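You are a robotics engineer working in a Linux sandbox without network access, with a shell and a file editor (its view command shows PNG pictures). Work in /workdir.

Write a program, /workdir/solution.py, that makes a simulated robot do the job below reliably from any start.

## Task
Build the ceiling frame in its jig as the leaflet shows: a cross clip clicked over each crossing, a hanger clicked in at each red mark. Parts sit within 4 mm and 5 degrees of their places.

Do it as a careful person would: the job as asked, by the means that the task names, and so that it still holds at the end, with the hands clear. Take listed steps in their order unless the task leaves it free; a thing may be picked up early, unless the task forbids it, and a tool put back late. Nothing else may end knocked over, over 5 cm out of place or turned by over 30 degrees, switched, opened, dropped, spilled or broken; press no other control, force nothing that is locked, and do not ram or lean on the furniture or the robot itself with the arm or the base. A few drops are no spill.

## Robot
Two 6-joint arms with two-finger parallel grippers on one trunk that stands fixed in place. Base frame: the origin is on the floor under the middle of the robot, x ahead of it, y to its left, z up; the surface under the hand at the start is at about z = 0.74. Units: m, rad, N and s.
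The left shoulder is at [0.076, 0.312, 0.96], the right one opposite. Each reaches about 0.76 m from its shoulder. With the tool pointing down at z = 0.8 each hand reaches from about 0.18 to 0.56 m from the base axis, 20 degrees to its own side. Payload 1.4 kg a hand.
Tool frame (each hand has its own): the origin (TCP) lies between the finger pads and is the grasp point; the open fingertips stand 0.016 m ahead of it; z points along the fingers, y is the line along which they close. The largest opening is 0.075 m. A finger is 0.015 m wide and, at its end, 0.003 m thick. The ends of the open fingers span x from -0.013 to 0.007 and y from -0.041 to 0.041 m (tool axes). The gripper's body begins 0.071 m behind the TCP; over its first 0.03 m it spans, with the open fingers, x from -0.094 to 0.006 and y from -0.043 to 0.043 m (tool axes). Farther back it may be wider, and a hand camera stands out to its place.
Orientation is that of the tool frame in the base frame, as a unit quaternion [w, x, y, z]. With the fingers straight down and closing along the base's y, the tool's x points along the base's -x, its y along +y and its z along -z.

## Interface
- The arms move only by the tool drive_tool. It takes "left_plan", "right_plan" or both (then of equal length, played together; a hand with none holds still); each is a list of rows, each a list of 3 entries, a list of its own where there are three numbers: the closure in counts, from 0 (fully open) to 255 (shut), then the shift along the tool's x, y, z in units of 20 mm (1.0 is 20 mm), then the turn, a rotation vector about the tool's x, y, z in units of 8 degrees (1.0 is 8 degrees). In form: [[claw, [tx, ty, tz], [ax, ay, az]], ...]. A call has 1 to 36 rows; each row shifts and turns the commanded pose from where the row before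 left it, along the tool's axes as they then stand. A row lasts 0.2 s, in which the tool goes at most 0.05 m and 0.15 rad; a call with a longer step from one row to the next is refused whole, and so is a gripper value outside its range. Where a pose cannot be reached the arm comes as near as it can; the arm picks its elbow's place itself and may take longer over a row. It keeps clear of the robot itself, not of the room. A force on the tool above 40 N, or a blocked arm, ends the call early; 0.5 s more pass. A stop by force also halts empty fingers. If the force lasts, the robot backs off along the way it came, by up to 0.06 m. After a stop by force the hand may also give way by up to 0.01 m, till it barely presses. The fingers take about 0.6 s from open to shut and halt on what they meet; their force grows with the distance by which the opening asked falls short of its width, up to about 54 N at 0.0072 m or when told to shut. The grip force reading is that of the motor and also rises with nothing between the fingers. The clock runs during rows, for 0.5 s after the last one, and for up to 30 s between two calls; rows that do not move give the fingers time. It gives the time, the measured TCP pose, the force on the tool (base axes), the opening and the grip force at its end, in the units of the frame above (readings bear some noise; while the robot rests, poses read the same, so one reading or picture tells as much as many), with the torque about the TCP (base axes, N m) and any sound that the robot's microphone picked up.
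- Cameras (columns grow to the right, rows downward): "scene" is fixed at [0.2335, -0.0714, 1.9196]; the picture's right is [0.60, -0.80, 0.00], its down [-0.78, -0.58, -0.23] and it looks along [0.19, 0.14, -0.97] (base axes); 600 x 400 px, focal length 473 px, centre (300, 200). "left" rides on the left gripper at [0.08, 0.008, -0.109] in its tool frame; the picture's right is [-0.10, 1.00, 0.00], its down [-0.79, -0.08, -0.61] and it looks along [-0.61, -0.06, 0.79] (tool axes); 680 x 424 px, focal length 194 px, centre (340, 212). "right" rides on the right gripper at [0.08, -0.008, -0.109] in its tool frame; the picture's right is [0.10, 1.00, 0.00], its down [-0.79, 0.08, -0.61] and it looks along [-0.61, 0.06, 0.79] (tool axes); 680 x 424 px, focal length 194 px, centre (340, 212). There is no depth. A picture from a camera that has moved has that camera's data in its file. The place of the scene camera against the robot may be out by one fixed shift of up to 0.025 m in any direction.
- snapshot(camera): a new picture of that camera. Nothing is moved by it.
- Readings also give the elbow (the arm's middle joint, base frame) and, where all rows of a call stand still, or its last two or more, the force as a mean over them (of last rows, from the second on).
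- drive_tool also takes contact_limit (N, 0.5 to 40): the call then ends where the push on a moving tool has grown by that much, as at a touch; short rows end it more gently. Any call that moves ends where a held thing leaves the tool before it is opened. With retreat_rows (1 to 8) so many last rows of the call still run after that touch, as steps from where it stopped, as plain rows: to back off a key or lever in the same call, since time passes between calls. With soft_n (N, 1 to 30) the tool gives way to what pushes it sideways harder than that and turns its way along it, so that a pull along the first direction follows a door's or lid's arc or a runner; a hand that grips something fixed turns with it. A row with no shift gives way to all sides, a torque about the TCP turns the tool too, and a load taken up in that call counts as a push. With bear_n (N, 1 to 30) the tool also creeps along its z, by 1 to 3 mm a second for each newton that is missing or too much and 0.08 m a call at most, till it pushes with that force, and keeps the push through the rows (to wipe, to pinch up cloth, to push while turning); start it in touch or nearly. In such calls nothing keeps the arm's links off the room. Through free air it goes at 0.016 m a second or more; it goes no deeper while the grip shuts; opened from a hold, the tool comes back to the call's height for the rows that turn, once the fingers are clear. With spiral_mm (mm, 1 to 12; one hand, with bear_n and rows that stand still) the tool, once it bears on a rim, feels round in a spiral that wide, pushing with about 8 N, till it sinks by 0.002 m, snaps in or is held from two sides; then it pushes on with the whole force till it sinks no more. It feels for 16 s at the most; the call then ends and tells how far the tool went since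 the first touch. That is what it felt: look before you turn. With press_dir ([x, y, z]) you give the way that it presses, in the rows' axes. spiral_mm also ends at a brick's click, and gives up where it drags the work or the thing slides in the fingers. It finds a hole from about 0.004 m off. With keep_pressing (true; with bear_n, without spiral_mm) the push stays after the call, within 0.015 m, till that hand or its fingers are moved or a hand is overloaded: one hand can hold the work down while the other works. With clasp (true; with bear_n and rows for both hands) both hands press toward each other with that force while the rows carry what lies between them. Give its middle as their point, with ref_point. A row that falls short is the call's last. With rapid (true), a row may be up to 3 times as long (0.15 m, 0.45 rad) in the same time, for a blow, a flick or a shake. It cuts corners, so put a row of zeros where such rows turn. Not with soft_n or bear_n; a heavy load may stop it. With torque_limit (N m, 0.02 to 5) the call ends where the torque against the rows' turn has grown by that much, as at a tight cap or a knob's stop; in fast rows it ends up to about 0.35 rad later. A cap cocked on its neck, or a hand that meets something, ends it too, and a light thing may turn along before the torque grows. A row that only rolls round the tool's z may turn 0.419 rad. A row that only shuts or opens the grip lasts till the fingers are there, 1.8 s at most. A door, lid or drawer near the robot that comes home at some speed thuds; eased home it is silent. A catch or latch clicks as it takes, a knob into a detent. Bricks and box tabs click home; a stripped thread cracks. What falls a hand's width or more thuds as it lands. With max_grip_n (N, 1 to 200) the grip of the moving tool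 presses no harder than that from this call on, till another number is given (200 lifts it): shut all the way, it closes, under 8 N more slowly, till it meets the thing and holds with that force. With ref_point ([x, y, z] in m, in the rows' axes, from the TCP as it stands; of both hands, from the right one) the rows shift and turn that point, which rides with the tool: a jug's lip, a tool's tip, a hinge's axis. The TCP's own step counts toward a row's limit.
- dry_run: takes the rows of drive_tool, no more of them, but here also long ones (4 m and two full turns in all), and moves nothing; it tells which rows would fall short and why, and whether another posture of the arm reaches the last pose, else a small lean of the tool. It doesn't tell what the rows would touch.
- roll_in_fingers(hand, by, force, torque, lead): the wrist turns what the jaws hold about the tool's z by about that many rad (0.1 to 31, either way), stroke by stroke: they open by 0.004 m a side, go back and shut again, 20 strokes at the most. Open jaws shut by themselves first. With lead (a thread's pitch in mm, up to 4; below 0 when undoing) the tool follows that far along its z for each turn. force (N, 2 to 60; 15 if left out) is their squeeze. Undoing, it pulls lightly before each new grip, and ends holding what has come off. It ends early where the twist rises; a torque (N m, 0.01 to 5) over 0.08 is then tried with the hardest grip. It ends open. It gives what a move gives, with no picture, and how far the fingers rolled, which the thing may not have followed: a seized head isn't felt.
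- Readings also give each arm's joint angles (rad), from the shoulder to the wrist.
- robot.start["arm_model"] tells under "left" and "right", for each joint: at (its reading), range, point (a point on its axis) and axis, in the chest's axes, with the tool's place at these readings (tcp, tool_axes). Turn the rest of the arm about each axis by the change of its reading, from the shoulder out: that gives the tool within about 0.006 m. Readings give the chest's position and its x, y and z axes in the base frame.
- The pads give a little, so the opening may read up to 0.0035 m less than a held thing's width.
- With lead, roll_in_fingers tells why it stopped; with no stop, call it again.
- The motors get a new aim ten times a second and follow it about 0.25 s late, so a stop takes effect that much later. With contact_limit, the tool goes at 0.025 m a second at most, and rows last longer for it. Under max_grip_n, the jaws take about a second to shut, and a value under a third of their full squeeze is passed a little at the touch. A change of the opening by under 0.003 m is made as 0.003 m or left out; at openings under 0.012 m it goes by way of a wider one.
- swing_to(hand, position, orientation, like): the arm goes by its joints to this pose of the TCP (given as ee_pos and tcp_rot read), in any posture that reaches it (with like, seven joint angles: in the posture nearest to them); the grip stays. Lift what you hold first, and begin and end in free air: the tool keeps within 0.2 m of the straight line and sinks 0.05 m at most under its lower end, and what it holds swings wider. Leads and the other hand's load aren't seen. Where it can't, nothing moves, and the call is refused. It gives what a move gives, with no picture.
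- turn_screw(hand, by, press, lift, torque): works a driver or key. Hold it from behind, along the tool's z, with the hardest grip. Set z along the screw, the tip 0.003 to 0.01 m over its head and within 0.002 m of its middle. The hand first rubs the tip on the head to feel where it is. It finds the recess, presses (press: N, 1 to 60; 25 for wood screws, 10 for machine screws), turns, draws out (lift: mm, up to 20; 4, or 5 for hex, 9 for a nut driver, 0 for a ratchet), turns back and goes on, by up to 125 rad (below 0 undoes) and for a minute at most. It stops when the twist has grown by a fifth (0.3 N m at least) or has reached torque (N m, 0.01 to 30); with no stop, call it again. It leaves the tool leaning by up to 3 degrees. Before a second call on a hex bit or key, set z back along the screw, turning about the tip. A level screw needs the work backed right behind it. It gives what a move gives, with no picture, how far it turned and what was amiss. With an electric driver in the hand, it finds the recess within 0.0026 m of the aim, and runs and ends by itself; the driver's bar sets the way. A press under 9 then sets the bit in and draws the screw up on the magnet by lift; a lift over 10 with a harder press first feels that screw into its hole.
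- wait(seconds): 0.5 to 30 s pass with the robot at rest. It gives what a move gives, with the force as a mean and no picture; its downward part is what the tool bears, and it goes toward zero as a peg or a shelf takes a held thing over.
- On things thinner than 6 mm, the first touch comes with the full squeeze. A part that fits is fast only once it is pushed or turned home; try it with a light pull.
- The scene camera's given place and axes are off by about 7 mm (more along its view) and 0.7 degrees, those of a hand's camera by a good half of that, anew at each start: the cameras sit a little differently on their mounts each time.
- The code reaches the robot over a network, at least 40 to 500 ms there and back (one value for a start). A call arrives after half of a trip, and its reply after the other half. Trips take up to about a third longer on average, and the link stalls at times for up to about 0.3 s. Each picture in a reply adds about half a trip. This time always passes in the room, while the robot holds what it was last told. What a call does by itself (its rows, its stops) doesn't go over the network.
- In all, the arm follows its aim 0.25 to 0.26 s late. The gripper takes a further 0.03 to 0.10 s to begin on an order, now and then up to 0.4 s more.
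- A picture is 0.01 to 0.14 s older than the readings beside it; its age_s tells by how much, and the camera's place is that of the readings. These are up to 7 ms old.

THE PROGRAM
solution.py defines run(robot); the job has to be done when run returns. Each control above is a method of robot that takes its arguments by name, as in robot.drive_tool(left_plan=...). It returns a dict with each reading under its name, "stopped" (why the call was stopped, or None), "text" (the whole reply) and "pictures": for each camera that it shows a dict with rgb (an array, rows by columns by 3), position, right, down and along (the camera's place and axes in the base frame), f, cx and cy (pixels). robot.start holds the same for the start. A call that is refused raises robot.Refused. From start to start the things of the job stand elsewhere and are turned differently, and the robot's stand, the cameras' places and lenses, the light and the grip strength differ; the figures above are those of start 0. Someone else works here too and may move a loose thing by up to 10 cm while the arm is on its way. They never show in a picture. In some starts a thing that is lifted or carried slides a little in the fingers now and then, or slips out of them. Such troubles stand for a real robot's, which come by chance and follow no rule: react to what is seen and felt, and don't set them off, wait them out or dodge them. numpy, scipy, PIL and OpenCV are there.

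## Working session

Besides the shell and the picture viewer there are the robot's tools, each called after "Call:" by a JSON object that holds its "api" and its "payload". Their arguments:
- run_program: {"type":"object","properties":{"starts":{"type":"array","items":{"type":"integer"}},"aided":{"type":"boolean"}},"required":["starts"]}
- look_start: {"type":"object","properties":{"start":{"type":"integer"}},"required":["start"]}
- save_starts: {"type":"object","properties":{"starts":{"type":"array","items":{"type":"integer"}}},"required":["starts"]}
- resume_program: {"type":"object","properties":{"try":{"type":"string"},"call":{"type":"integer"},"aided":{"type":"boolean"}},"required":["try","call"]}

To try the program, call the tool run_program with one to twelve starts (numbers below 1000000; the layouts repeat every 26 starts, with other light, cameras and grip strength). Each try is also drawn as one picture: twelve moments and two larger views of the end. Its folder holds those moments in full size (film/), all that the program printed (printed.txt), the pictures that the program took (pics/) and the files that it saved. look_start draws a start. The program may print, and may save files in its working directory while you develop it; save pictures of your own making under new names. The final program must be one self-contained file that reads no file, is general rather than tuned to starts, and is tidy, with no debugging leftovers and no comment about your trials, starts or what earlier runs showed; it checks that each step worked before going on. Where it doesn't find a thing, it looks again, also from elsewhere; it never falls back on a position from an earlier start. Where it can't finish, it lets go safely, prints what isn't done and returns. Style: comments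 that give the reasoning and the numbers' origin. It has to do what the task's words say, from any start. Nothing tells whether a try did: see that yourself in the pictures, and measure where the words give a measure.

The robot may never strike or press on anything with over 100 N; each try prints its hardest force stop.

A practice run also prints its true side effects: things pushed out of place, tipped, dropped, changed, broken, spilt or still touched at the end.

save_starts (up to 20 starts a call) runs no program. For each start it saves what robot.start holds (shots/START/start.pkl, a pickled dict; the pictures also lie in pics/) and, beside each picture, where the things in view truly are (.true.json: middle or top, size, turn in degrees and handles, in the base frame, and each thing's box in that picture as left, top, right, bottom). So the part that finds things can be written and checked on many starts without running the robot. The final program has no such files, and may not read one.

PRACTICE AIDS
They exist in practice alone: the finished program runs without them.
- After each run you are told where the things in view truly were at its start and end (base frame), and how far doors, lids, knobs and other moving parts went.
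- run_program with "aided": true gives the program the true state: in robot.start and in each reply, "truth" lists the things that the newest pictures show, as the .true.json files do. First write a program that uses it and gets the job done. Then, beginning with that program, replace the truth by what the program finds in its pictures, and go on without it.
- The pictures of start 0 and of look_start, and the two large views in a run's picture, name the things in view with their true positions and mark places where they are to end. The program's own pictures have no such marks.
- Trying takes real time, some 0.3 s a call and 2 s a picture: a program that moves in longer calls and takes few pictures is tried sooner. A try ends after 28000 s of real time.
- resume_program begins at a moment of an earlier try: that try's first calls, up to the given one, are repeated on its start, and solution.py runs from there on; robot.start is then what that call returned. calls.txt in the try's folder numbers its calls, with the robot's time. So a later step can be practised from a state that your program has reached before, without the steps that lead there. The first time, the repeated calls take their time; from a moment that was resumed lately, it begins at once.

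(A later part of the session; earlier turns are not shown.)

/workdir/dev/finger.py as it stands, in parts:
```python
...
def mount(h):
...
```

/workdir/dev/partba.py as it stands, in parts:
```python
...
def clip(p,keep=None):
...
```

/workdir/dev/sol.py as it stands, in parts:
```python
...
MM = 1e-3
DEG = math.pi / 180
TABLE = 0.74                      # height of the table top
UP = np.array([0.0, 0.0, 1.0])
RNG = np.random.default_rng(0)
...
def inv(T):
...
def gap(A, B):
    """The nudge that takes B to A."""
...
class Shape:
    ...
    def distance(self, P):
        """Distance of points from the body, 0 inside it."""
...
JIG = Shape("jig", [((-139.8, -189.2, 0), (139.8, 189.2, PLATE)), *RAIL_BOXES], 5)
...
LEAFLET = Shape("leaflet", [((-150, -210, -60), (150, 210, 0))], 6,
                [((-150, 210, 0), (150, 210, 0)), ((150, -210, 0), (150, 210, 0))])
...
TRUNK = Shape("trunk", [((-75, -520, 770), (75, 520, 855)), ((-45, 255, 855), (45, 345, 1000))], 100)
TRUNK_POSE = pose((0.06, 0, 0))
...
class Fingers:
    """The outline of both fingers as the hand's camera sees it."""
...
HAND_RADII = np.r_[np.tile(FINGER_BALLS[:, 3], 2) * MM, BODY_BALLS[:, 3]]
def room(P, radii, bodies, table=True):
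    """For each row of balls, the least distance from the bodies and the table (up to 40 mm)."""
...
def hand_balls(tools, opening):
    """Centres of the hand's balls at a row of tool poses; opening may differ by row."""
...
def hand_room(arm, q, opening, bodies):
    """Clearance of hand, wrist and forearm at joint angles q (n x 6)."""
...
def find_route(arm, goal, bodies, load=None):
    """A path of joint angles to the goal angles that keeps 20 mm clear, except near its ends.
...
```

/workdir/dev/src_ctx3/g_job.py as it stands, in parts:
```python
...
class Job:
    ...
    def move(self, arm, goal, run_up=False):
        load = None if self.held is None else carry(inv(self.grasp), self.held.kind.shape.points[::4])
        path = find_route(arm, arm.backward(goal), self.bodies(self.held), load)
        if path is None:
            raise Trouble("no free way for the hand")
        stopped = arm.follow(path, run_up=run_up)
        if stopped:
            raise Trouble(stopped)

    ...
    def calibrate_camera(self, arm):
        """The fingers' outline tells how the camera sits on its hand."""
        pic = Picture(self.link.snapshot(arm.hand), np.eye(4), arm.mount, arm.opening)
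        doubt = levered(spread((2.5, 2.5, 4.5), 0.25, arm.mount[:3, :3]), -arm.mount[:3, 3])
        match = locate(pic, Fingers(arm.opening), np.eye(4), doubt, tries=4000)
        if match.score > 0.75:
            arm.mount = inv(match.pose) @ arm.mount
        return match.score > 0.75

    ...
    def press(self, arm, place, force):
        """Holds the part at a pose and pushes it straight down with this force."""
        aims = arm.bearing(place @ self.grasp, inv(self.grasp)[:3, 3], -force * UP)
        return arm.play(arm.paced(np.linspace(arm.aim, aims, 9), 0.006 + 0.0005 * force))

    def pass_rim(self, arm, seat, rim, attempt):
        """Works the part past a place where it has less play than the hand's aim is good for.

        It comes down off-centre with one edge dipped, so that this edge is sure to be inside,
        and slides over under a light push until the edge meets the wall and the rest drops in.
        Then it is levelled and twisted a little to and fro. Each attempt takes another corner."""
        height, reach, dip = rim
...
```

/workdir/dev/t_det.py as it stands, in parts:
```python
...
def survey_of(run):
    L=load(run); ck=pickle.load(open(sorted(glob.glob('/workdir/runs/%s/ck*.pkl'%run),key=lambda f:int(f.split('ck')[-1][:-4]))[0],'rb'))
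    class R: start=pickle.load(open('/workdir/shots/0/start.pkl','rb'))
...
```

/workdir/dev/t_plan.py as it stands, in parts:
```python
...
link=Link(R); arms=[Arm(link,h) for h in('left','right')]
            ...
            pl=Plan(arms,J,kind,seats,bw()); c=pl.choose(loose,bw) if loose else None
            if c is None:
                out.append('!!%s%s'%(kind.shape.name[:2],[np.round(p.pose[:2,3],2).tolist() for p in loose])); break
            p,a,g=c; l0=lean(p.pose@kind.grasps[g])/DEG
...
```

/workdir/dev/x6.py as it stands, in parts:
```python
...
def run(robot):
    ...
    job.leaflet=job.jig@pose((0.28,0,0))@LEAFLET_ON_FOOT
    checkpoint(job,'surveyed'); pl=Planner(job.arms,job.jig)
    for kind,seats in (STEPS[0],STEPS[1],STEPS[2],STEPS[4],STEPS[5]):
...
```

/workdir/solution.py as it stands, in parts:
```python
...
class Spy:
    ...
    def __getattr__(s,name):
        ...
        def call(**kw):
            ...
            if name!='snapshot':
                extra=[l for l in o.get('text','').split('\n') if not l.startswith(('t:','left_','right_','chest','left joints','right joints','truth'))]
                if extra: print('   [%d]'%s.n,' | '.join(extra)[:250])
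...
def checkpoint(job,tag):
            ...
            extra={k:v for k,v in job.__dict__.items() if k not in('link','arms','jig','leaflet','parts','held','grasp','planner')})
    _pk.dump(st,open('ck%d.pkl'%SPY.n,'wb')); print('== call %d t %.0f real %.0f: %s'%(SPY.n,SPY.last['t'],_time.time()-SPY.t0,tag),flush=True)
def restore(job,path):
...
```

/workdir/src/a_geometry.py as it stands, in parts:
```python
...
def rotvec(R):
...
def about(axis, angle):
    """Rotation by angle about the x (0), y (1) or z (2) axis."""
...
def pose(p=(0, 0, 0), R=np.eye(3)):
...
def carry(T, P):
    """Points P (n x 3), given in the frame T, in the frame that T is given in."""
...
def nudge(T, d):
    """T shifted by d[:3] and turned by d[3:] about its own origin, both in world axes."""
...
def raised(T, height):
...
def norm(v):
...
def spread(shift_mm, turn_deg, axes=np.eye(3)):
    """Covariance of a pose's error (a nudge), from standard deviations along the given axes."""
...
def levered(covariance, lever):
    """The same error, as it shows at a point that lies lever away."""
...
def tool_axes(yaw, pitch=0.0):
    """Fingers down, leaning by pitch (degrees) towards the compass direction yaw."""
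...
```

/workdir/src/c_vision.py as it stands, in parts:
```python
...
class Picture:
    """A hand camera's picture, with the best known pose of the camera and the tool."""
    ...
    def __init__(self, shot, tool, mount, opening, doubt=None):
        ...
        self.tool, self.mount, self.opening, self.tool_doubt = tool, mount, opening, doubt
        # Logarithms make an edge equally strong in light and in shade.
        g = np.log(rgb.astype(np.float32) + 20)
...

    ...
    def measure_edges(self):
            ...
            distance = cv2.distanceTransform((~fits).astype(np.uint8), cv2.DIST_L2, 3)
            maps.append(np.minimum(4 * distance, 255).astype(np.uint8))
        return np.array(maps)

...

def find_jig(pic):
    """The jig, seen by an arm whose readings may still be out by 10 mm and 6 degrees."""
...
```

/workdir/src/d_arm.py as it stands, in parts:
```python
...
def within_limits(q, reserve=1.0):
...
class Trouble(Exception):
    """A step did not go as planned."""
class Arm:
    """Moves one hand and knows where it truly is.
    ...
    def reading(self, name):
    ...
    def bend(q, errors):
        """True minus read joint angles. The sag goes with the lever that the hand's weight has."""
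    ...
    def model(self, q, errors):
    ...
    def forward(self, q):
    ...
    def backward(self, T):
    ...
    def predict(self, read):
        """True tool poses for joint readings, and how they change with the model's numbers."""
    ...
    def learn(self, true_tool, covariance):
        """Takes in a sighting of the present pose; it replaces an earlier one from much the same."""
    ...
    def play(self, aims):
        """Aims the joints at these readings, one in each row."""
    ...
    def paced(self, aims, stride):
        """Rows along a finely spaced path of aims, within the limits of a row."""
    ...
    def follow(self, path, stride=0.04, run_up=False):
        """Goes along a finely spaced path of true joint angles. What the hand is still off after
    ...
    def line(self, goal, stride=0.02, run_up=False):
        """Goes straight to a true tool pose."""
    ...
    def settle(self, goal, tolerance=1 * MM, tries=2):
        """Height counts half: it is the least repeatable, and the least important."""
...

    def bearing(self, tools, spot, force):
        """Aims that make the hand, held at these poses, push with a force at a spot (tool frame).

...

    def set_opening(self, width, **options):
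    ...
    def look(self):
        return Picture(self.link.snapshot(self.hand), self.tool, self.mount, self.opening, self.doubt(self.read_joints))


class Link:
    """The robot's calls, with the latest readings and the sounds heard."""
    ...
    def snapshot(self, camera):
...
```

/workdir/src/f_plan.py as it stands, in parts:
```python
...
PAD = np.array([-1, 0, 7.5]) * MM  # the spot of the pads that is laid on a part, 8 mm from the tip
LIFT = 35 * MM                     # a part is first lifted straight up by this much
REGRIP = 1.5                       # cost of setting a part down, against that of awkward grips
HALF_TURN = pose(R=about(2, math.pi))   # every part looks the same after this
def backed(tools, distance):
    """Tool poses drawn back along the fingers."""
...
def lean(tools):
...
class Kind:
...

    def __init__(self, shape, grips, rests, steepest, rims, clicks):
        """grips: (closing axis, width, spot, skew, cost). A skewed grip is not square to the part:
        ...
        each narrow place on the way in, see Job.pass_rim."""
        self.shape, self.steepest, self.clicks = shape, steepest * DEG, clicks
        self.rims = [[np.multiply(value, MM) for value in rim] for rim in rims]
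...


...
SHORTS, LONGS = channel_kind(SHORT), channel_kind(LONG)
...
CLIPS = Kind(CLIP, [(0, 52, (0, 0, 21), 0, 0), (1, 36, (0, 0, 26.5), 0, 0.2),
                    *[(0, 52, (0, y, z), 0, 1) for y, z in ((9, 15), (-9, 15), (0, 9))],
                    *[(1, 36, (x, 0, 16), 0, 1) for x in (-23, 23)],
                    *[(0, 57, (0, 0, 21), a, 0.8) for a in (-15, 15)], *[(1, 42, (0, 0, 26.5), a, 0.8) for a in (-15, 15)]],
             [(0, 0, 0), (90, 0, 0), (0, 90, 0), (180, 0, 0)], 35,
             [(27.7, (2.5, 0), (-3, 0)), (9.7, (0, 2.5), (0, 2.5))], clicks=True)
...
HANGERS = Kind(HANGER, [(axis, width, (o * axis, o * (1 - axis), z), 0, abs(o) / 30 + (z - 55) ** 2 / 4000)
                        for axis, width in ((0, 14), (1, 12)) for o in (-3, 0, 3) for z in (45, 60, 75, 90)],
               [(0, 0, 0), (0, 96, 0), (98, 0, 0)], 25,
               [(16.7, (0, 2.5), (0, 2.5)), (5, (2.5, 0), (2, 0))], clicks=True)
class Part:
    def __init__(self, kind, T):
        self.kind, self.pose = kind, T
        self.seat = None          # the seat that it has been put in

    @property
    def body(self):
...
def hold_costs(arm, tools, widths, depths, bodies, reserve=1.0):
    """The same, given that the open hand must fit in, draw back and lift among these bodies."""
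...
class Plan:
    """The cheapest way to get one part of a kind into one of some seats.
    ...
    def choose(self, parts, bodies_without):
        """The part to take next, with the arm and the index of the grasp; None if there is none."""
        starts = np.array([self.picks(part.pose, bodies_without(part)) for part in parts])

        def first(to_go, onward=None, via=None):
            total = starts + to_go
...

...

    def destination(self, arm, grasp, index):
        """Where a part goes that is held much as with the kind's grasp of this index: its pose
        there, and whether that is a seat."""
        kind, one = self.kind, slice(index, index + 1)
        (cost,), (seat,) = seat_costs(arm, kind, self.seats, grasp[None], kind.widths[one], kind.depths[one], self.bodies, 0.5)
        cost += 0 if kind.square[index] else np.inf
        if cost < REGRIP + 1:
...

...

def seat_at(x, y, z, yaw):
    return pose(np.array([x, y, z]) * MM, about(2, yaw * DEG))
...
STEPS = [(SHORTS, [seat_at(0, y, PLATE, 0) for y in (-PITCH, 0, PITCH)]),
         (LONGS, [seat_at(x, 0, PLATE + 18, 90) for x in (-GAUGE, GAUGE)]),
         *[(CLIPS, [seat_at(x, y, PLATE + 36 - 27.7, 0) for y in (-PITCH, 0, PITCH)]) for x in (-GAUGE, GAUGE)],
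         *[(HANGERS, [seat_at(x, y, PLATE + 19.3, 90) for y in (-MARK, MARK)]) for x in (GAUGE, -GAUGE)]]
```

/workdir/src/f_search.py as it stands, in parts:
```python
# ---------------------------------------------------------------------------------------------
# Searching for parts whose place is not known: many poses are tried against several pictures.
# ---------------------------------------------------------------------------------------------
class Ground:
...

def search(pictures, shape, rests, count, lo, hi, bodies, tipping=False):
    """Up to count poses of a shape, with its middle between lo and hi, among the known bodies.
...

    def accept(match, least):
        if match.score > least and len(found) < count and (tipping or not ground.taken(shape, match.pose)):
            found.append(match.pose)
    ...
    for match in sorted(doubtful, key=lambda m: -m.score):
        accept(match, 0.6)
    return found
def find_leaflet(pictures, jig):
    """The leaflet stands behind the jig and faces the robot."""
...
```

```bash
cd /workdir && git init -q 2>/dev/null; mv src/f_plan.py src/g_plan.py; rm src/g_job.py; python - <<'E'
p='src/g_plan.py'; s=open(p).read()
s=s.replace('''def seat_at(''','''def plan_rake(arms, part, bodies):
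    """For a part that no grasp reaches: an arm, and where its shut fingertips press on the part
    and where they draw it to. Leaning far over on its side, the hand reaches 0.1 m farther."""
    shape, T = part.body
    # The tips go on the highest surface over the part's middle.
    plumb = carry(T, shape.middle[None]) + np.outer(np.arange(60, -20, -0.5) * MM, UP)
    spot = plumb[np.argmax((shape.distance(carry(inv(T), plumb)) < 0.5 * MM) | (plumb[:, 2] < TABLE))]
    yaw, pitch, roll = (a.ravel() for a in np.meshgrid(np.arange(-90, 91, 15), np.arange(0, 71, 10), (-90, -45, 0, 45, 90)))
    tools = pose(spot, tool_axes(yaw, pitch) @ about(2, roll * DEG)) @ pose(-FINGERTIP)
    clear = room(hand_balls(raised(tools, 4 * MM), 0), HAND_RADII, [part.body], table=False) > 0
    angle, length = (a.ravel() for a in np.meshgrid(np.arange(0, 360, 10) * DEG, np.arange(0.04, 0.17, 0.02)))
    pulls = about(2, angle)[..., 0] * length[:, None]
    P = carry(T, shape.points[::max(1, len(shape.points) // 40)])
    free = np.min([room(P + share * pulls[:, None], 0, bodies, table=False) for share in np.linspace(0.25, 1, 7)], 0)
    best = (np.inf, None)
    for arm in arms:
        start = np.where(clear, hold_costs(arm, tools, -8 * MM, 10 * MM, bodies, 0.6), np.inf)
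        left = norm((spot + pulls - arm.foot)[:, :2])
        for k in np.argsort(left + (free < 12 * MM))[:12] if np.isfinite(start).any() else ():
            if free[k] > 4 * MM and left[k] < norm((spot - arm.foot)[:2]) - 0.02:
                cost = start + 30 * left[k] + sum(hold_costs(arm, pose(share * pulls[k]) @ tools, -8 * MM, 10 * MM, bodies, 0.6)
                                                  for share in (0.5, 1)) / 4
                if cost.min() < best[0]:
                    best = (cost.min(), (arm, tools[cost.argmin()], pulls[k]))
    return best[1]


def seat_at(''')
s=s.replace('''LIFT = 35''','''FINGERTIP = np.array([0, 0, 15.5]) * MM
LIFT = 35''')
s=s.replace("def __init__(self, shape, grips, rests, steepest, rims, clicks):","def __init__(self, shape, grips, rests, steepest, rims, snaps):").replace("self.shape, self.steepest, self.clicks = shape, steepest * DEG, clicks","self.shape, self.steepest, self.snaps = shape, steepest * DEG, snaps").replace("clicks=","snaps=")
s=s.replace('''        self.seat = None          # the seat that it has been put in
''','''        self.seat = None          # the seat that it has been put in
        self.misses = 0           # failed attempts on it
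''')
s=s.replace('''for part in parts])

        def first''','''+ part.misses * 0.7 for part in parts])

        def first''').replace("bodies_without(part)) + part.misses","bodies_without(part)) + part.misses")
s=s.replace('''    def destination(self, arm, grasp, index):
        """Where a part goes that is held much as with the kind's grasp of this index: its pose
        there, and whether that is a seat."""''','''    def destination(self, arm, grasp, index, may_seat=True):
        """Where a part goes that is held much as with the kind's grasp of this index: its pose
        there, and whether that is a seat. None if there is no such place."""''').replace("cost += 0 if kind.square[index] else np.inf","cost += 0 if may_seat and kind.square[index] else np.inf")
open(p,'w').write(s)
p='src/d_arm.py'; s=open(p).read()
s=s.replace('''    def bearing(self''','''    def arrive(self, goal):
        """Goes straight to a pose from a settled one. Gives how far it stays short along the fingers."""
        for aim in range(2):
            start = self.forward(self.aim + self.bend(self.aim, self.errors))
            short = (inv(self.tool) @ goal)[2, 3]
            if not aim or 1.5 * MM < short < 6 * MM:
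                self.line(start @ pose(short * UP) if aim else goal, 0.01)
        return (inv(self.tool) @ goal)[2, 3]

    def bearing(self''')
open(p,'w').write(s)
E
cat > src/h_job.py <<'E'


# ---------------------------------------------------------------------------------------------
# The job
# ---------------------------------------------------------------------------------------------

# The rows of Job.pass_rim: share of the reach, depth under the rim (mm), share of the dip, share
# of the twist, push downward and push sideways (N).
SWEEP = np.array([
    (-1, -3, 1, 0, 0, 0), (-1, 0, 1, 0, 1, 0), (-1, 2, 1, 0, 2, 0), (-1, 3, 1, 0, 2, 0), (-1, 3, 1, 0, 2, 0),
    (-0.5, 3, 1, 0, 2, 0.2), (0, 3, 1, 0, 2, 0.4), (0.3, 3, 1, 0, 2, 0.7), (0.7, 4, 1, 0, 2, 0.7),
    (0.7, 4, 1, 0, 2, 0.7), (0.3, 5, 0.6, 1, 2, 0.7), (0.3, 5, 0.3, 1, 2, 0.5), (0, 6, 0, -1, 2, 0.2),
    (0, 6, 0, -1, 2, 0), (0, 6, 0, 1, 2, 0), (0, 6, 0, 1, 2, 0), (0, 6, 0, -0.5, 2, 0), (0, 6, 0, 0, 2, 0)])
# Where each hand looks from at first: azimuth from its shoulder (outward is positive), reach,
# height, lean and turn of the tool. The first views show the jig, the others the table around it.
SURVEY = [(-40, 0.30, 0.93, 0, 0), (-40, 0.34, 0.90, 0, -60), (-45, 0.44, 0.90, 15, 25), (-20, 0.48, 0.92, 20, 0),
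          (5, 0.48, 0.92, 10, 30), (-15, 0.46, 0.92, 0, 90), (5, 0.36, 0.92, 0, 90), (30, 0.40, 0.92, 0, 70),
          (40, 0.34, 0.92, 0, 20), (-5, 0.30, 0.93, 0, 0)]
STOCK = {LONGS: 2, SHORTS: 3, CLIPS: 6, HANGERS: 4}   # long ones first: a short one looks like half of one
GOOD = 0.6                        # a fit that scores less is not trusted


class Lost(Trouble):
    """A part is not where it was."""

    def __init__(self, part):
        super().__init__(f"a {part.kind.shape.name} is not where it was")
        self.part = part


def misfit(T, seat):
    """How far a part is from a seat, sideways and in height (m), and in angle (rad)."""
    off = min((gap(T, seat @ turn) for turn in (np.eye(4), HALF_TURN)), key=lambda d: norm(d[3:]))
    return norm(off[:2]), abs(off[2]), norm(off[3:])


class Job:
    def __init__(self, robot):
        self.link = Link(robot)
        self.arms = [Arm(self.link, hand) for hand in ("left", "right")]
        self.arm = None           # the arm at work; the other one is parked
        self.jig = self.leaflet = None
        self.parts = []
        self.held = None          # the part in the hand
        self.grasp = None         # the tool's pose in that part's frame
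        self.grip = None          # the index of that grasp as it was planned

    def bodies(self, *without):
        fixed = [(TRUNK, TRUNK_POSE), (JIG, self.jig), (LEAFLET, self.leaflet)]
        return [b for b in fixed if b[1] is not None] + [p.body for p in self.parts if p not in without]

    # -- moving about --

    def use(self, arm):
        if self.arm not in (None, arm):
            self.park()
        self.arm = arm

    def park(self):
        self.travel(pose((0.24, 0.48 * self.arm.side, 0.97), tool_axes(45 * self.arm.side)))

    def travel(self, goal, run_up=False):
        """Takes the hand, with what it holds, to a tool pose."""
        arm = self.arm
        load = None if self.held is None else carry(inv(self.grasp), self.held.kind.shape.points[::4])
        if norm(gap(goal, arm.tool)[:3]) > 0.1:
            arm.trim = np.eye(4)
        path = find_route(arm, arm.backward(goal), self.bodies(self.held), load)
        if path is None:
            raise Trouble("no free way for the hand")
        arm.follow(path, run_up=run_up)

    # -- seeing --

    def calibrate_camera(self):
        """The fingers' outline tells how the camera sits on its hand."""
        arm = self.arm
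        pic = Picture(self.link.snapshot(arm.hand), np.eye(4), arm.mount, arm.opening)
        doubt = levered(spread((2.5, 2.5, 4.5), 0.25, arm.mount[:3, :3]), -arm.mount[:3, 3])
        match = locate(pic, Fingers(arm.opening), np.eye(4), doubt, tries=4000)
        if match.score > 0.75:
            arm.mount = inv(match.pose) @ arm.mount
        return match.score > 0.75

    def observe(self):
        """A picture. If it shows enough of the jig, that corrects its pose and the arm's model."""
        arm = self.arm
        pic = arm.look()
        if self.held is not None:
            self.held.pose = pic.tool @ inv(self.grasp)
        if self.jig is None:
            match = find_jig(pic)
            if match.score < 0.7:
                return pic
            self.jig = pose((*match.pose[:2, 3], TABLE), about(2, rotvec(match.pose[:3, :3])[2]))
        match = locate(pic, JIG, self.jig, pic.doubt(self.jig), [p.body for p in self.parts],
                       1000 if len(arm.sightings) > 3 else 6000)
        if match.score > 0.65 and match.seen > 0.06 and match.odd < 8:
            pic.tool_doubt = levered(match.covariance, pic.tool[:3, 3] - match.pose[:3, 3])
            pic.tool = self.jig @ inv(match.pose) @ pic.tool
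            arm.learn(pic.tool, pic.tool_doubt)
            pic.sighted = True
        return pic

    def sight_held(self, pic, *slips):
        """Fits the held part. The pads fix it across them; along them it may have slipped by so
        many mm and degrees. If the fit is poor, it is tried again for a larger slip."""
        part, matches = self.held, []
        if self.arm.opening < 4 * MM:
            raise Lost(part)
        expected = pic.tool @ inv(self.grasp)
        skew = 0.7 if part.kind.square[self.grip] else 6
        for mm, degrees in (*slips, (12, 15)):
            doubt = spread((mm, 0.5 + mm / 20, mm), (skew + degrees / 10, degrees, skew + degrees / 10), pic.tool[:3, :3])
            doubt = levered(doubt, expected[:3, 3] - carry(pic.tool, PAD[None])[0]) + spread(0.1, 0.05)
            matches.append(locate(pic, part.kind.shape, expected, doubt, self.bodies(part), 1000 + 500 * round(mm)))
            if matches[-1].score > 0.72:
                break
        match = max(matches, key=lambda m: m.score - 0.02 * matches.index(m))
        if match.score > 0.5:
            self.grasp = inv(match.pose) @ pic.tool
        part.pose = pic.tool @ inv(self.grasp)
        return match.score > 0.5

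    def sight_part(self, pic, part, moved_mm, turned_deg):
        """Fits a part that lies near its known pose. False if it shows to be gone, None if too
        little of its place can be seen."""
        T, flat = part.pose, any(abs(part.pose[2, 2] - rest[2, 2]) < 1e-3 for rest in part.kind.rests)
        tilt = 0.3 if flat else 2
        doubt = pic.doubt(T) + spread((moved_mm, moved_mm, 0.7 if flat else 1.5), (tilt, tilt, turned_deg))
        match = locate(pic, part.kind.shape, T, doubt, self.bodies(part), 300 + 200 * round(moved_mm), 2)
        if match.score > GOOD and match.seen > 0.1:
            part.pose = match.pose
            return True
        return False if match.seen > 0.2 else None

    def look_at(self, point, count):
        """Pictures of a spot from 0.25 m, each from another side."""
        R = tool_axes(RNG.uniform(-180, 180, 400), RNG.uniform(0, 40, 400))
        views = pose(point, R) @ pose((-0.035, 0, -0.14))
        costs = [hold_costs(arm, views, 0.12, 0, self.bodies()) + 0.3 * (arm is not self.arm) for arm in self.arms]
        k = int(np.argmin([np.sort(cost)[10] for cost in costs]))
        self.use(self.arms[k])
        self.arm.set_opening(0.075)
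        pictures, cost = [], costs[k]
        while len(pictures) < count and np.isfinite(cost).any():
            view = views[cost.argmin()]
            self.travel(view)
            pictures.append(self.observe())
            cost += 2 * np.exp(-(norm(gap(views, view)[:, 3:]) / 0.7) ** 2)
        return pictures

    def survey(self, jitter):
        """Looks the table over with both hands, and adds the parts that are not yet known."""
        pictures = []
        for arm in self.arms[::-1]:
            self.use(arm)
            arm.set_opening(0.075)
            calibrated, taken = bool(arm.sightings) or self.calibrate_camera(), []
            for view in SURVEY + RNG.uniform(-1, 1, (len(SURVEY), 5)) * (10, 0.02, 0.01, 0, 20) * jitter:
                azimuth, reach, height, pitch, turn = view
                p = arm.foot + about(2, azimuth * arm.side * DEG)[:, 0] * reach
                self.travel(pose((p[0], p[1], height), tool_axes((azimuth + turn) * arm.side, pitch)))
                calibrated = calibrated or self.calibrate_camera()
                taken.append((arm.read_joints, self.observe()))
            for joints, pic in taken:
                if not pic.sighted:
                    pic.tool, pic.tool_doubt = arm.predict(joints)[0], arm.doubt(joints)
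                pictures.append(pic)
        if self.jig is None:
            raise Trouble("the jig was not found")
        self.leaflet = find_leaflet(pictures, self.jig)
        for kind, count in STOCK.items():
            count -= sum(part.kind is kind for part in self.parts)
            lo, hi = self.jig[:2, 3] + [(-0.17, -0.8), (0.48, 0.8)]
            rests = kind.rests[:1] if kind is CLIPS and not jitter else kind.rests
            found = search(pictures, kind.shape, rests, count, lo, hi, self.bodies()) if count else []
            self.parts += [Part(kind, T) for T in found]

    def find_again(self, part):
        """Searches for a part that was moved or has fallen: close by first, and then farther off."""
        self.parts.remove(part)
        spot, pictures = carry(part.pose, part.kind.shape.middle[None])[0], []
        spot[2] = TABLE + 0.02
        for radius, offsets in ((0.05, [(0, 0)]), (0.13, []), (0.2, [(0, 0.13), (0, -0.13), (0.08, 0), (-0.08, 0)])):
            for offset in offsets:
                pictures += self.look_at(spot + (*offset, 0), 3 if not pictures else 1)
            found = search(pictures, part.kind.shape, part.kind.rests, 1, spot[:2] - radius, spot[:2] + radius,
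                           self.bodies(), tipping=True, least=0.72 if radius < 0.1 else 0.62)
            if found:
                part.pose, part.seat = found[0], None
                self.parts.append(part)
                return

    # -- handling --

    def best_opening(self, tool, width):
        """The opening that leaves most room between a part and its neighbours."""
        openings = np.minimum(width + np.array([24, 20, 16, 12, 8]) * MM, 0.075)
        q = np.tile(self.arm.backward(backed(tool, 3 * MM)), (len(openings), 1))
        return openings[np.argmax(np.round(hand_room(self.arm, q, openings, self.bodies()) / MM))]

    def check_around(self, part):
        """Looks at a part from close by, and at the loose parts around it."""
        pic = self.observe()
        if not self.sight_part(pic, part, 5, 4):
            raise Lost(part)
        for other in self.parts:
            near = other.kind.shape.distance(carry(inv(other.pose), pic.tool[None, :3, 3]))[0] < 0.13
            if near and other is not part and other.seat is None and self.sight_part(pic, other, 2, 2) is False:
                raise Lost(other)

    def pick(self, part, grip):
        arm, kind = self.arm, part.kind
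        grasp, width, depth = kind.grasps[grip], kind.widths[grip], kind.depths[grip]
        arm.set_opening(self.best_opening(part.pose @ grasp, width))
        self.travel(backed(part.pose @ grasp, depth + 25 * MM), run_up=True)
        self.check_around(part)
        if np.isinf(hold_costs(arm, (part.pose @ grasp)[None], width, depth, self.bodies(part), 0.4)).all():
            raise Trouble("no room for the planned grip")
        for k in range(2):
            arm.settle(backed(part.pose @ grasp, depth + 3 * MM), 1.5 * MM)
            if not k and not self.sight_part(self.observe(), part, 1.5, 1.5):
                raise Lost(part)
            if norm(gap(backed(part.pose @ grasp, depth + 3 * MM), arm.tool)[:2]) < 1.5 * MM:
                break
        if arm.arrive(part.pose @ grasp) < 5 * MM:
            arm.set_opening(0)
        if not -4 * MM < arm.opening - width < 4 * MM + 10 * MM * (not kind.square[grip]) and not (
                not kind.square[grip] and -9 * MM < arm.opening - width < 0) or arm.claw < 255:
            arm.set_opening(self.best_opening(arm.tool, width))
            arm.line(backed(arm.tool, depth + 15 * MM))
            raise Trouble("the fingers did not close on the part")
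        self.held, self.grasp, self.grip = part, inv(part.pose) @ arm.tool, grip
        self.link.snapped = False
        arm.line(raised(arm.tool, LIFT))
        self.sight_held(self.observe(), (2, 3))

    def release(self):
        arm, part = self.arm, self.held
        part.pose = arm.tool @ inv(self.grasp)
        opening, self.held = self.best_opening(arm.tool, arm.opening), None
        arm.set_opening(opening)
        arm.line(backed(arm.tool, part.kind.depths[self.grip] + 20 * MM))

    def height_over(self, place):
        return (self.arm.tool @ inv(self.grasp))[2, 3] - place[2, 3]

    def press(self, place, force):
        """Holds the part at a pose and pushes it straight down with this force."""
        arm = self.arm
        aims = arm.bearing(place @ self.grasp, inv(self.grasp)[:3, 3], -force * UP)
        arm.play(arm.paced(np.linspace(arm.aim, aims, 9), 0.006 + 0.0005 * force))

    def put_down(self, place):
        part = self.held
        self.travel(raised(place @ self.grasp, 20 * MM), run_up=True)
        self.sight_held(self.observe(), (3, 4))
        if not within_limits(self.arm.backward(place @ self.grasp), 0):
            raise Trouble("the part has slipped in the fingers")
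        self.arm.settle(raised(place @ self.grasp, 8 * MM), 2 * MM, 1)
        self.press(place, 1.5)
        self.press(self.arm.tool @ inv(self.grasp), 0)
        self.release()
        part.pose = place
        if self.sight_part(self.observe(), part, 3, 3) is False:
            raise Lost(part)

    def rake(self, part):
        """Draws a part nearer under the shut fingertips."""
        plan = plan_rake(self.arms, part, self.bodies(part))
        if plan is None:
            raise Trouble(f"a {part.kind.shape.name} is out of reach")
        arm, tool, pull = plan
        self.use(arm)
        arm.set_opening(0.075)
        self.travel(backed(raised(tool, 25 * MM), 30 * MM), run_up=True)
        before = part.pose
        self.check_around(part)
        tool = pose(np.subtract(*(carry(T, part.kind.shape.middle[None])[0] for T in (part.pose, before)))) @ tool
        arm.set_opening(0)
        arm.settle(raised(tool, 12 * MM), 2 * MM)
        shares = np.r_[0, 0, np.linspace(0, 1, math.ceil(norm(pull) / 0.006)), 1]
        aims = arm.bearing(pose(np.outer(shares, pull)) @ tool, FINGERTIP, -2.5 * UP + pull / norm(pull))
        arm.play(np.r_[arm.paced(np.linspace(arm.aim, aims[0], 9), 0.006), aims])
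        arm.line(backed(raised(pose(pull) @ tool, 40 * MM), 10 * MM), 0.012)
        part.pose = pose(pull) @ part.pose
        self.find_again(part)

    # -- fitting --

    def seat_now(self, pic, seat):
        """A clip's or hanger's seat as the channels under it lie: they have some play in the jig."""
        shift = np.zeros(3)
        for part in self.parts:
            if self.held.kind.snaps and part.seat is not None and not part.kind.snaps and abs(
                    (inv(part.seat) @ seat)[1, 3]) < 0.02:
                if self.sight_part(pic, part, 1, 0.4) is False or misfit(part.pose, part.seat)[1] > 3.5 * MM:
                    part.pose = part.seat
                moved = (part.pose @ inv(part.seat) @ seat - seat)[:3, 3] * (1, 1, 0)
                across = part.seat[:3, 1]
                shift += across * (moved @ across) if self.held.kind is CLIPS else moved
        return pose(np.clip(shift, -3 * MM, 3 * MM)) @ seat

    def line_up(self, seat, height):
        """Brings the held part over its seat by sight. Gives the seat as it was last seen."""
        corners = self.held.kind.shape.points[self.held.kind.shape.points[:, 2] < 2 * MM]
        for k in range(4):
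            pic = self.observe()
            if not self.sight_held(pic, (1.5, 2) if k else (5, 5)) and k:
                raise Trouble("the held part can't be made out")
            now = self.seat_now(pic, seat)
            place = raised(now, height)
            off = np.abs((carry(place, corners) - carry(self.held.pose, corners)) * (1, 1, 0.5)).max()
            log(f"  aim {np.round(gap(self.held.pose, place) / np.repeat([MM, DEG], 3), 1)} worst {off / MM:.1f} seat {np.round(gap(now, seat)[:2] / MM, 1)}")  #DEV
            if off < 2 * MM or k == 3:
                return now
            if not within_limits(self.arm.backward(place @ self.grasp), 0.2):
                raise Trouble("the part has slipped in the fingers")
            self.arm.settle(place @ self.grasp, 1.5 * MM)

    def pass_rim(self, seat, rim, attempt):
        """Works the part past a place where it has less play than the hand's aim is good for.

        It comes down off-centre with one edge dipped, so that this edge is sure to be inside,
        and slides over under a light push until the edge meets the wall and the rest drops in.
        Then it is levelled and twisted a little to and fro. Each attempt takes another corner."""
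        arm, (height, reach, dip) = self.arm, rim
        size = (self.held.kind.shape.hi - self.held.kind.shape.lo)[:2]
        lead = np.array([(1, 1), (-1, -1), (1, -1), (-1, 1)][attempt % 4]) * (reach > 0)
        tilt = (lead * dip / size)[::-1] * (-1, 1)
        over, depth, tilted, twist, down, side = SWEEP.T
        moves = np.c_[np.outer(over, lead * reach), np.maximum(height - depth * MM, 0), np.outer(tilted, tilt),
                      twist * min(1.5 * DEG, 6 * MM / size[0])]
        force = np.outer(down, -UP) + np.outer(side, seat[:3, :2] @ lead)
        aims = arm.bearing(seat @ nudge(np.eye(4), moves) @ self.grasp, inv(self.grasp)[:3, 3], force)
        arm.play(np.r_[arm.paced(np.linspace(arm.aim, aims[0], 9), 0.008), aims])
        status(self, seat, f"rim {height / MM:.0f}")  #DEV
        return self.height_over(seat) < height - 2.5 * MM

    def push_home(self, seat):
        """Presses the part down, and if it snaps in, harder and harder until that is heard.
        Resting on a rim it would be twisted out of the fingers, so it is first seen to be down."""
        self.press(seat, 3)
        status(self, seat, "light")  #DEV
        if not self.link.snapped:
            self.sight_held(self.observe(), (1.5, 3))
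            side, height, angle = misfit(self.held.pose, seat)
            log("   seen", np.round(gap(self.held.pose, seat) / np.repeat([MM, DEG], 3), 1))  #DEV
            if side > 3.5 * MM or height > 2.5 * MM or angle > (5 if self.held.kind.snaps else 2) * DEG:
                return False
        for force in (8, 13, 18, 23, 28, 33) if self.held.kind.snaps else ():
            if not self.link.snapped:
                self.press(seat, force)
                status(self, seat, f"F {force}")  #DEV
        self.press(seat, 0.5)
        return self.link.snapped or not self.held.kind.snaps

    def insert(self, seat):
        part, rims = self.held, self.held.kind.rims
        height = rims[0][0] + 8 * MM
        self.travel(raised(seat @ self.grasp, height + 4 * MM), run_up=True)
        for attempt in range(5):
            now = self.line_up(seat, height)
            mark(self, "aimed")  #DEV
            if all(self.pass_rim(now, rim, attempt) or rim is rims[-1] for rim in rims) and self.push_home(now):
                self.release()
                part.seat = part.pose = seat
                if not part.kind.snaps:
                    self.inspect(self.observe(), part)
                return
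            self.arm.line(raised(now, height) @ self.grasp, run_up=True)
        raise Trouble(f"a {part.kind.shape.name} does not go in")

    def inspect(self, pic, part):
        """Whether a part shows to be in its seat; one that is out of it counts as loose again."""
        seen = self.sight_part(pic, part, 2, 1)
        if seen is False:
            raise Lost(part)
        side, height, angle = misfit(part.pose, part.seat)
        log("   inspect", part.kind.shape.name, seen, round(side / MM, 1), round(height / MM, 1), round(angle / DEG, 1))  #DEV
        if side > 4 * MM or height > 3 * MM or angle > 4 * DEG:
            part.seat = None

    # -- the whole job --

    def open_seats(self):
        """The first step of the leaflet that is not finished: its kind and its empty seats."""
        for kind, seats in STEPS:
            empty = [self.jig @ S for S in seats if not any(
                p.seat is not None and p.kind is kind and misfit(p.seat, self.jig @ S)[0] < 0.01 for p in self.parts)]
            if empty:
                return kind, empty
        return None, []

    def advance(self, kind, seats, may_seat):
        """Takes one part of this kind to a seat, or a stage nearer to one."""
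        loose = [part for part in self.parts if part.kind is kind and part.seat is None]
        if not loose:
            return self.survey(jitter=1)
        plan = Plan(self.arms, self.jig, kind, seats, self.bodies(*loose))
        if self.held is None:
            # What lies on the jig goes first, as it may be in the way of the others.
            loose = [part for part in loose if (np.abs((inv(self.jig) @ part.pose)[:2, 3]) < JIG.hi[:2]).all()] or loose
            plan.bodies = self.bodies()
            choice = plan.choose(loose, self.bodies)
            if choice is None:
                self.target = min(loose, key=lambda p: p.misses + min(norm(p.pose[:3, 3] - a.foot) for a in self.arms))
                return self.rake(self.target)
            self.target, arm, grip = choice
            self.use(arm)
            self.pick(self.target, grip)
            log("picked", kind.shape.name, arm.hand, f"lean {lean(arm.tool) / DEG:.0f}", arm.opening, np.round(gap(self.grasp, kind.grasps[grip]) / np.repeat([MM, DEG], 3), 1))  #DEV
        plan.bodies = self.bodies(self.held)
        found = plan.destination(self.arm, self.grasp, self.grip, may_seat)
        if found is None:
            raise Trouble("no place for the held part")
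        place, final = found
        return self.insert(place) if final else self.put_down(place)

    def recover(self, trouble):
        """Gets the hand clear after a trouble, and looks for what is lost."""
        part, lost = self.held, getattr(trouble, "part", None)
        if part is not None and self.arm.opening < 4 * MM:
            part.pose, self.held, lost = self.arm.tool @ inv(self.grasp), None, part
        elif part is not None and self.link.snapped:
            seat = min(self.open_seats()[1], key=lambda S: misfit(self.arm.tool @ inv(self.grasp), S)[0])
            self.release()
            part.seat = part.pose = seat
        self.arm.line(raised(self.arm.tool, 40 * MM))
        if lost is not None:
            self.find_again(lost)

    def build(self):
        trouble, in_a_row = None, 0
        for _ in range(90):
            try:
                if trouble is not None:
                    last, trouble = trouble, None
                    self.recover(last)
                if self.jig is None:
                    self.survey(jitter=in_a_row)
                    mark(self, "surveyed")  #DEV
                kind, seats = self.open_seats()
                if not seats:
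                    return
                self.advance(kind, seats, may_seat=self.held is None or not in_a_row)
                mark(self, "advanced")  #DEV
                in_a_row = 0
            except Trouble as caught:
                print("Trouble:", caught)
                trouble, in_a_row = caught, in_a_row + 1
                if getattr(self, "target", None):
                    self.target.misses += 1
                if in_a_row > 8:
                    return


def run(robot):
    job = Job(robot)
    job.build()
    job.park()
E
python - <<'E'
p='/workdir/src/c_vision.py'; s=open(p).read()
s=s.replace('''        # Logarithms make''','''        self.sighted = False      # whether the jig has confirmed that pose
        # Logarithms make''')
s=s.replace("np.minimum(4 * distance, 255).astype(np.uint8)","(4 * np.minimum(distance, 63.75)).astype(np.uint8)")
open(p,'w').write(s)
p='/workdir/src/f_search.py'; s=open(p).read()
s=s.replace("bodies, tipping=False):","bodies, tipping=False, least=0.6):").replace("        accept(match, 0.6)","        accept(match, least)")
s=s.replace("def accept(match, least):\n        if match.score > least","def accept(match, score):\n        if match.score > score")
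open(p,'w').write(s)
E
rm -rf .git
cat > dev/hooks.py <<'E'
# ================= development hooks =================
import os as _os, sys as _sys, pickle as _pk, time as _time, json as _json, traceback as _tb, resource as _res
np.set_printoptions(precision=2,suppress=True,linewidth=170)
_START=int(_os.getcwd().split('start')[-1].split('_')[0].split('-')[0]) if 'start' in _os.getcwd() else -1
_KINDS={'s':SHORTS,'l':LONGS,'c':CLIPS,'h':HANGERS}
_LOG=open('dev.txt','w'); _print=print
def log(*a): _print(*a,file=_LOG,flush=True)
def print(*a,**k): log('>>> [%d]'%(SPY.n if SPY else 0),*a); _print(*a,flush=True)
class Spy:
    def __init__(s,robot,n0=0):
        s.r=robot; s.start=robot.start; s.n=n0; s.f=open('log.pkl','wb'); s.t0=_time.time(); s.last=robot.start; s.wait_=0; s.truth=None
    def rec(s,*a): _pk.dump(a,s.f); s.f.flush()
    def __getattr__(s,name):
        fn=getattr(s.r,name)
        def call(**kw):
            t=_time.time(); o=fn(**kw); s.n+=1; s.wait_+=_time.time()-t
            if name!='snapshot': s.last=o
            s.truth=o.get('truth') or s.truth
            s.rec('call',s.n,name,kw,{k:v for k,v in o.items() if k!='pictures'})
            if name!='snapshot':
                extra=[l for l in o.get('text','').split('\n') if not l.startswith(('t:','left_','right_','chest','left joints','right joints','truth','stops so far'))]
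                if extra: log('   [%d]'%s.n,' | '.join(extra)[:250])
            return o
        return call
SPY=None
_look=Arm.look
def _look2(self):
    pic=_look(self); pic.id=SPY.n
    SPY.rec('pic',pic.id,self.hand,cv2.imencode('.png',pic.rgb)[1],pic.tool,pic.mount,pic.opening,self.read_joints); del pic.rgb; return pic
Arm.look=_look2
_locate=locate
def locate(pic,shape,expected,doubt,others=(),*a,**k):
    m=_locate(pic,shape,expected,doubt,others,*a,**k); who=_sys._getframe(1).f_code.co_name
    if SPY and hasattr(pic,'id') and who not in('find_jig','verify','<listcomp>'):
        SPY.rec('fit',pic.id,shape.name,pic.tool,expected,doubt,[(s.name,T) for s,T in others],m.pose,m.score,m.seen,m.odd,who)
        e=gap(m.pose,expected)
        if m.seen: log('      #%d %s %s sc %.2f seen %.2f odd %.1f'%(pic.id,who,shape.name,m.score,m.seen,m.odd),np.round(e[:3]*1000,1),np.round(e[3:]/DEG,1))
    return m
def mark(job,tag):
    st=dict(n=SPY.n,jig=job.jig,leaflet=job.leaflet,parts=[dict(p.__dict__,kind=p.kind.shape.name[0]) for p in job.parts],grasp=job.grasp,grip=job.grip,arm=job.arms.index(job.arm),
            held=job.parts.index(job.held) if job.held else None,arms=[{k:v for k,v in a.__dict__.items() if k!='link'} for a in job.arms])
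    _pk.dump(st,open('ck%d.pkl'%SPY.n,'wb'))
    log('== call %d t %.0f real %.0f (calls %.0f cpu %.0f, %d MB): %s, seated %d/%d'%(SPY.n,SPY.last['t'],_time.time()-SPY.t0,SPY.wait_,_time.process_time(),_res.getrusage(0).ru_maxrss/1024,tag,sum(p.seat is not None for p in job.parts),len(job.parts)))
def restore(job,path):
    st=_pk.load(open(path,'rb')); job.jig,job.leaflet,job.grasp,job.grip=st['jig'],st['leaflet'],st['grasp'],st['grip']; job.parts=[]; job.arm=job.arms[st['arm']]
    for d in st['parts']:
        p=Part(_KINDS[d['kind']],d['pose']); p.__dict__.update(d,kind=p.kind); job.parts.append(p)
    job.held=None if st['held'] is None else job.parts[st['held']]
    for a,d in zip(job.arms,st['arms']): a.__dict__.update(d)
    SPY.n=st['n']
_Job=Job; CK=[None]
def Job(robot):
    global SPY
    SPY=Spy(robot); job=_Job(SPY)
    if CK[0]: restore(job,'/workdir/runs/'+CK[0])
    return job
def status(job,seat,tag):
    a=job.arm; T=a.tool@inv(job.grasp); e=gap(T,seat); F=np.array(a.reading('force')); M=np.array(a.reading('torque'))+np.cross(a.tool[:3,3]-T[:3,3],[0,0,F[2]])
    log('  ',tag,'[%d]'%SPY.n,np.round(e[:3]*1000,1),np.round(e[3:]/DEG,1),'F',F,'M',np.round(M,2),a.opening); return e
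_run=run
def run(robot):
    try: _run(robot)
    except BaseException: log(_tb.format_exc()); raise
E
python build.py; cd dev; python - <<'E'
s=open('t_plan.py').read()
s=s.replace("""            if c is None:
""","""            if c is None and loose:
                p=min(loose,key=lambda p:min(norm(p.pose[:3,3]-a.foot) for a in arms)); r=plan_rake(arms,p,bw(p))
                if r: out.append('RAKE%s%d:%s%s'%(r[0].hand[0],lean(r[1])/DEG,np.round(p.pose[:2,3],2),np.round(r[2][:2],2))); p.pose=pose(r[2])@p.pose; continue
            if c is None:
""").replace("n<10","n<14")
open('t_plan.py','w').write(s)
E
export OMP_NUM_THREADS=1 OPENBLAS_NUM_THREADS=1; (timeout 570 python t_plan.py 0 1 2 5 6 8 10 11 12 13 14 > /tmp/p1 &  timeout 570 python t_plan.py 15 16 17 18 19 20 21 22 23 24 25 > /tmp/p2; wait); cat /tmp/p1 /tmp/p2 | sed 's/ [sl][LR][0-9]*>[0-9]*//g'
```

```text
import 0.9 [208, 202, 509, 1135]
0 [0.44 0.12] 15 20s 23 cL22>22 cL30>30 cL30>30 cL37*~37 cL0>0 RAKEr40:[ 0.64 -0.01][-0.03 -0.16] cR22>22 !!cl[[0.73, -0.08]] hR43~52 hL14>14 hR36~59 hL14>14 hR36~59 hR7>7 RAKEr40:[ 0.68 -0.29][-0.16  0.  ] hR9_8 hR35~59 hL7>7
1 [0.44 0.08] 15 18s 24 cL30>30 cL30>30 cL30*~30 cL0>0 cR45~45 cR7>7 cR52~52 cL22>22 RAKEl40:[0.67 0.04][-0.05  0.13] cL30>30 hR36~59 hL0>0 hR36~59 hL14>14 hR43~52 hR0>0 hR1_1 hR35~59 hL0>0
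2 [0.44 0.12] 15 26s 25 cL30>30 cL30>30 cL37*~37 cL0>0 cR45~45 cL14>14 cR52*~52 cL14>14 RAKEl29:[0.63 0.07][-0.02  0.12] cL22>22 hR43~52 hL14>14 hR43~52 hL7>7 hR1_1 hL28~67 hL0>0 RAKEr20:[ 0.64 -0.28][-0.16  0.  ] hR36~59 hL0>0
5 [0.44 0.03] 15 23s 24 cR22>22 cL22>22 cL30>30 RAKEl29:[0.66 0.08][-0.04  0.11] cL22>22 RAKEr40:[ 0.68 -0.11][-0.1  -0.12] cR14>14 RAKEr40:[ 0.65 -0.02][-0.03 -0.16] cR45~45 cL0>0 hR43~52 hR14>14 hR20~75 hL7>7 hR36~59 hL0>0 hR1_1 hR35~59 hR0>0
6 [0.44 0.12] 15 20s 23 !!sh[[0.6, 0.62]] cL22>22 cR30>30 cL37>37 cL37*~37 cL0>0 RAKEl29:[0.67 0.18][-0.05  0.15] cL22>22 RAKEr40:[ 0.67 -0.02][-0.1  -0.12] cR14~14 cL0>0 hR43~52 hL7>7 hR36~59 hL14>14 hR36~59 hR7>7 hR28~67 hL7>7
8 [0.44 0.12] 15 20s 23 cL30>30 cL30>30 cL37>37 cR45~45 cL7>7 RAKEl29:[0.67 0.13][-0.05  0.13] cL22>22 RAKEl29:[0.65 0.04][-0.03  0.16] cL22>22 hR0~0 hL0>0 hR36~59 hL14>14 hR28~67 hR7>7 hR1_1 hL43~52 hL0>0
10 [0.44 0.12] 15 21s 24 cL22>22 cL22>22 cL22>22 cR45~45 cR14>14 RAKEl40:[0.66 0.04][-0.04  0.11] cL22>22 RAKEr59:[ 0.78 -0.1 ][-0.12 -0.1 ] cR37~37 cL7>7 hR37~37 hL7>7 hR43~52 hL14>14 hR28~67 hR7>7 hR6_5 hR43~52 hL7>7
11 [0.44 0.03] 15 22s 24 cR30>30 cL30>30 cL30>30 cL45~45 cL0>0 RAKEr29:[ 0.67 -0.11][-0.08 -0.14] cR14>14 RAKEl40:[0.67 0.01][-0.05  0.15] cL30>30 hR43~52 hR14>14 hR1_1 hL43~52 hL7>7 hR28~67 hR0>0 hR39_39 hR35~59 hL0>0
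12 [0.39 0.03] 15 16s 21 cL7>7 cL22>22 cL22>22 cR22>22 cR22>22 cR30~30 cL0>0 hR36~59 hL0>0 hR36~59 hR7>7 hR36~59 hR0>0 hR9_8 hR43~52 hL0>0
13 [ 0.39 -0.03] 15 15s 20 cL14>14 cR22>22 cR22>22 cR22>22 cL30>30 cL30>30 hR0>0 hR43~52 hR14>14 hR1_1 hR43~52 hR0>0 RAKEr29:[ 0.69 -0.44][-0.16  0.03] hR36~59 hR0>0
14 [0.39 0.03] 15 20s 22 cL7>7 cR22>22 cL22>22 cL22>22 cR37>37 cL45~45 cL0>0 hR36~59 hR7>7 hR28~67 hL0>0 hR1_1 hR43~52 hR0>0 hR16_16 hR35~59 hR7>7
import 0.8 [208, 202, 509, 1135]
15 [0.34 0.03] 15 15s 20 cL0>0 cL7>7 cL7>7 cR7>7 cR14>14 cL22>22 hR43~52 hR0>0 hR43~52 hL0>0 hR36~59 hR0>0 hR9_8 hL43~52 hL0>0
16 [0.44 0.12] 15 20s 22 cL30>30 cL30>30 cL37>37 cR45*~45 cL0>0 cR52*~52 cR14>14 RAKEl40:[0.67 0.08][-0.05  0.15] cL22>22 hR43~52 hL7>7 hR43~52 hL7>7 hR36~59 hR7>7 hR43~52 hL0>0
17 [0.39 0.18] 15 16s 22 cL14>14 cL7>7 cL22>22 cL30>30 cR45~45 cL7>7 cL45*~45 cL0>0 hL43~52 hL0>0 hR43~52 hL0>0 hR43~52 hL7>7 hR1_1 hL43~52 hL0>0
18 [0.34 0.08] 15 11s 18 cL7>7 cR14>14 cL14>14 cR22>22 cL22>22 cL30>30 hR7>7 hR36~59 hL0>0 hR43~52 hR0>0 hR36~59 hR7>7
19 [0.39 0.08] 15 14s 19 cL14>14 cL7>7 cL30>30 cL22>22 cR30>30 cR30>30 hR22>22 hR36~59 hL0>0 hR43~52 hR0>0 hR1_1 hR35~59 hL0>0
20 [ 0.44 -0.03] 15 19s 24 cL14>14 cR30>30 cL37>37 cR45~45 cR0>0 cR45*~45 cL0>0 RAKEl40:[0.63 0.  ][0.   0.16] cL30>30 hR43~52 hR7>7 hR20~75 hL14>14 hR9_8 hR35~59 hL0>0 hR39_39 hR35~59 hR0>0
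21 [0.44 0.12] 15 25s 26 cL30>30 cL30~30 cL0>0 cR45~45 cL14>14 cR45~45 cR14>14 RAKEl29:[0.66 0.17][-0.05  0.13] cL22>22 RAKEl29:[0.67 0.09][-0.05  0.15] cL22>22 hR28~67 hL0>0 hR43~52 hL7>7 hR1_1 hL28~67 hL0>0 hR31_31 hR35~59 hL7>7
22 [0.34 0.08] 15 13s 19 cL0>0 cL7>7 cL14>14 cR7>7 cR22>22 cL22>22 hR7>7 hR28~67 hL0>0 hR20~75 hR0>0 hR9_8 hL43~52 hL0>0
23 [0.39 0.08] 15 12s 20 cL14>14 cL14>14 cL14>14 cR22>22 cR30>30 cL30>30 hR36~59 hR7>7 hR36~59 hL0>0 hR28~67 hR0>0 hR1_1 hL43~52 hL0>0
24 [0.34 0.03] 15 15s 19 cL0>0 cL7>7 cL14>14 cR14>14 cR22>22 cR30>30 hR43~52 hR0>0 hR43~52 hR14>14 hR28~67 hR0>0 hR28~67 hR0>0
25 [0.39 0.08] 15 14s 20 cL14>14 cL14>14 cL22>22 cL30>30 cR22>22 cR37~37 cL7>7 hR43~52 hL0>0 hR43~52 hR7>7 hR43~52 hR0>0 hR36~59 hL0>0
```

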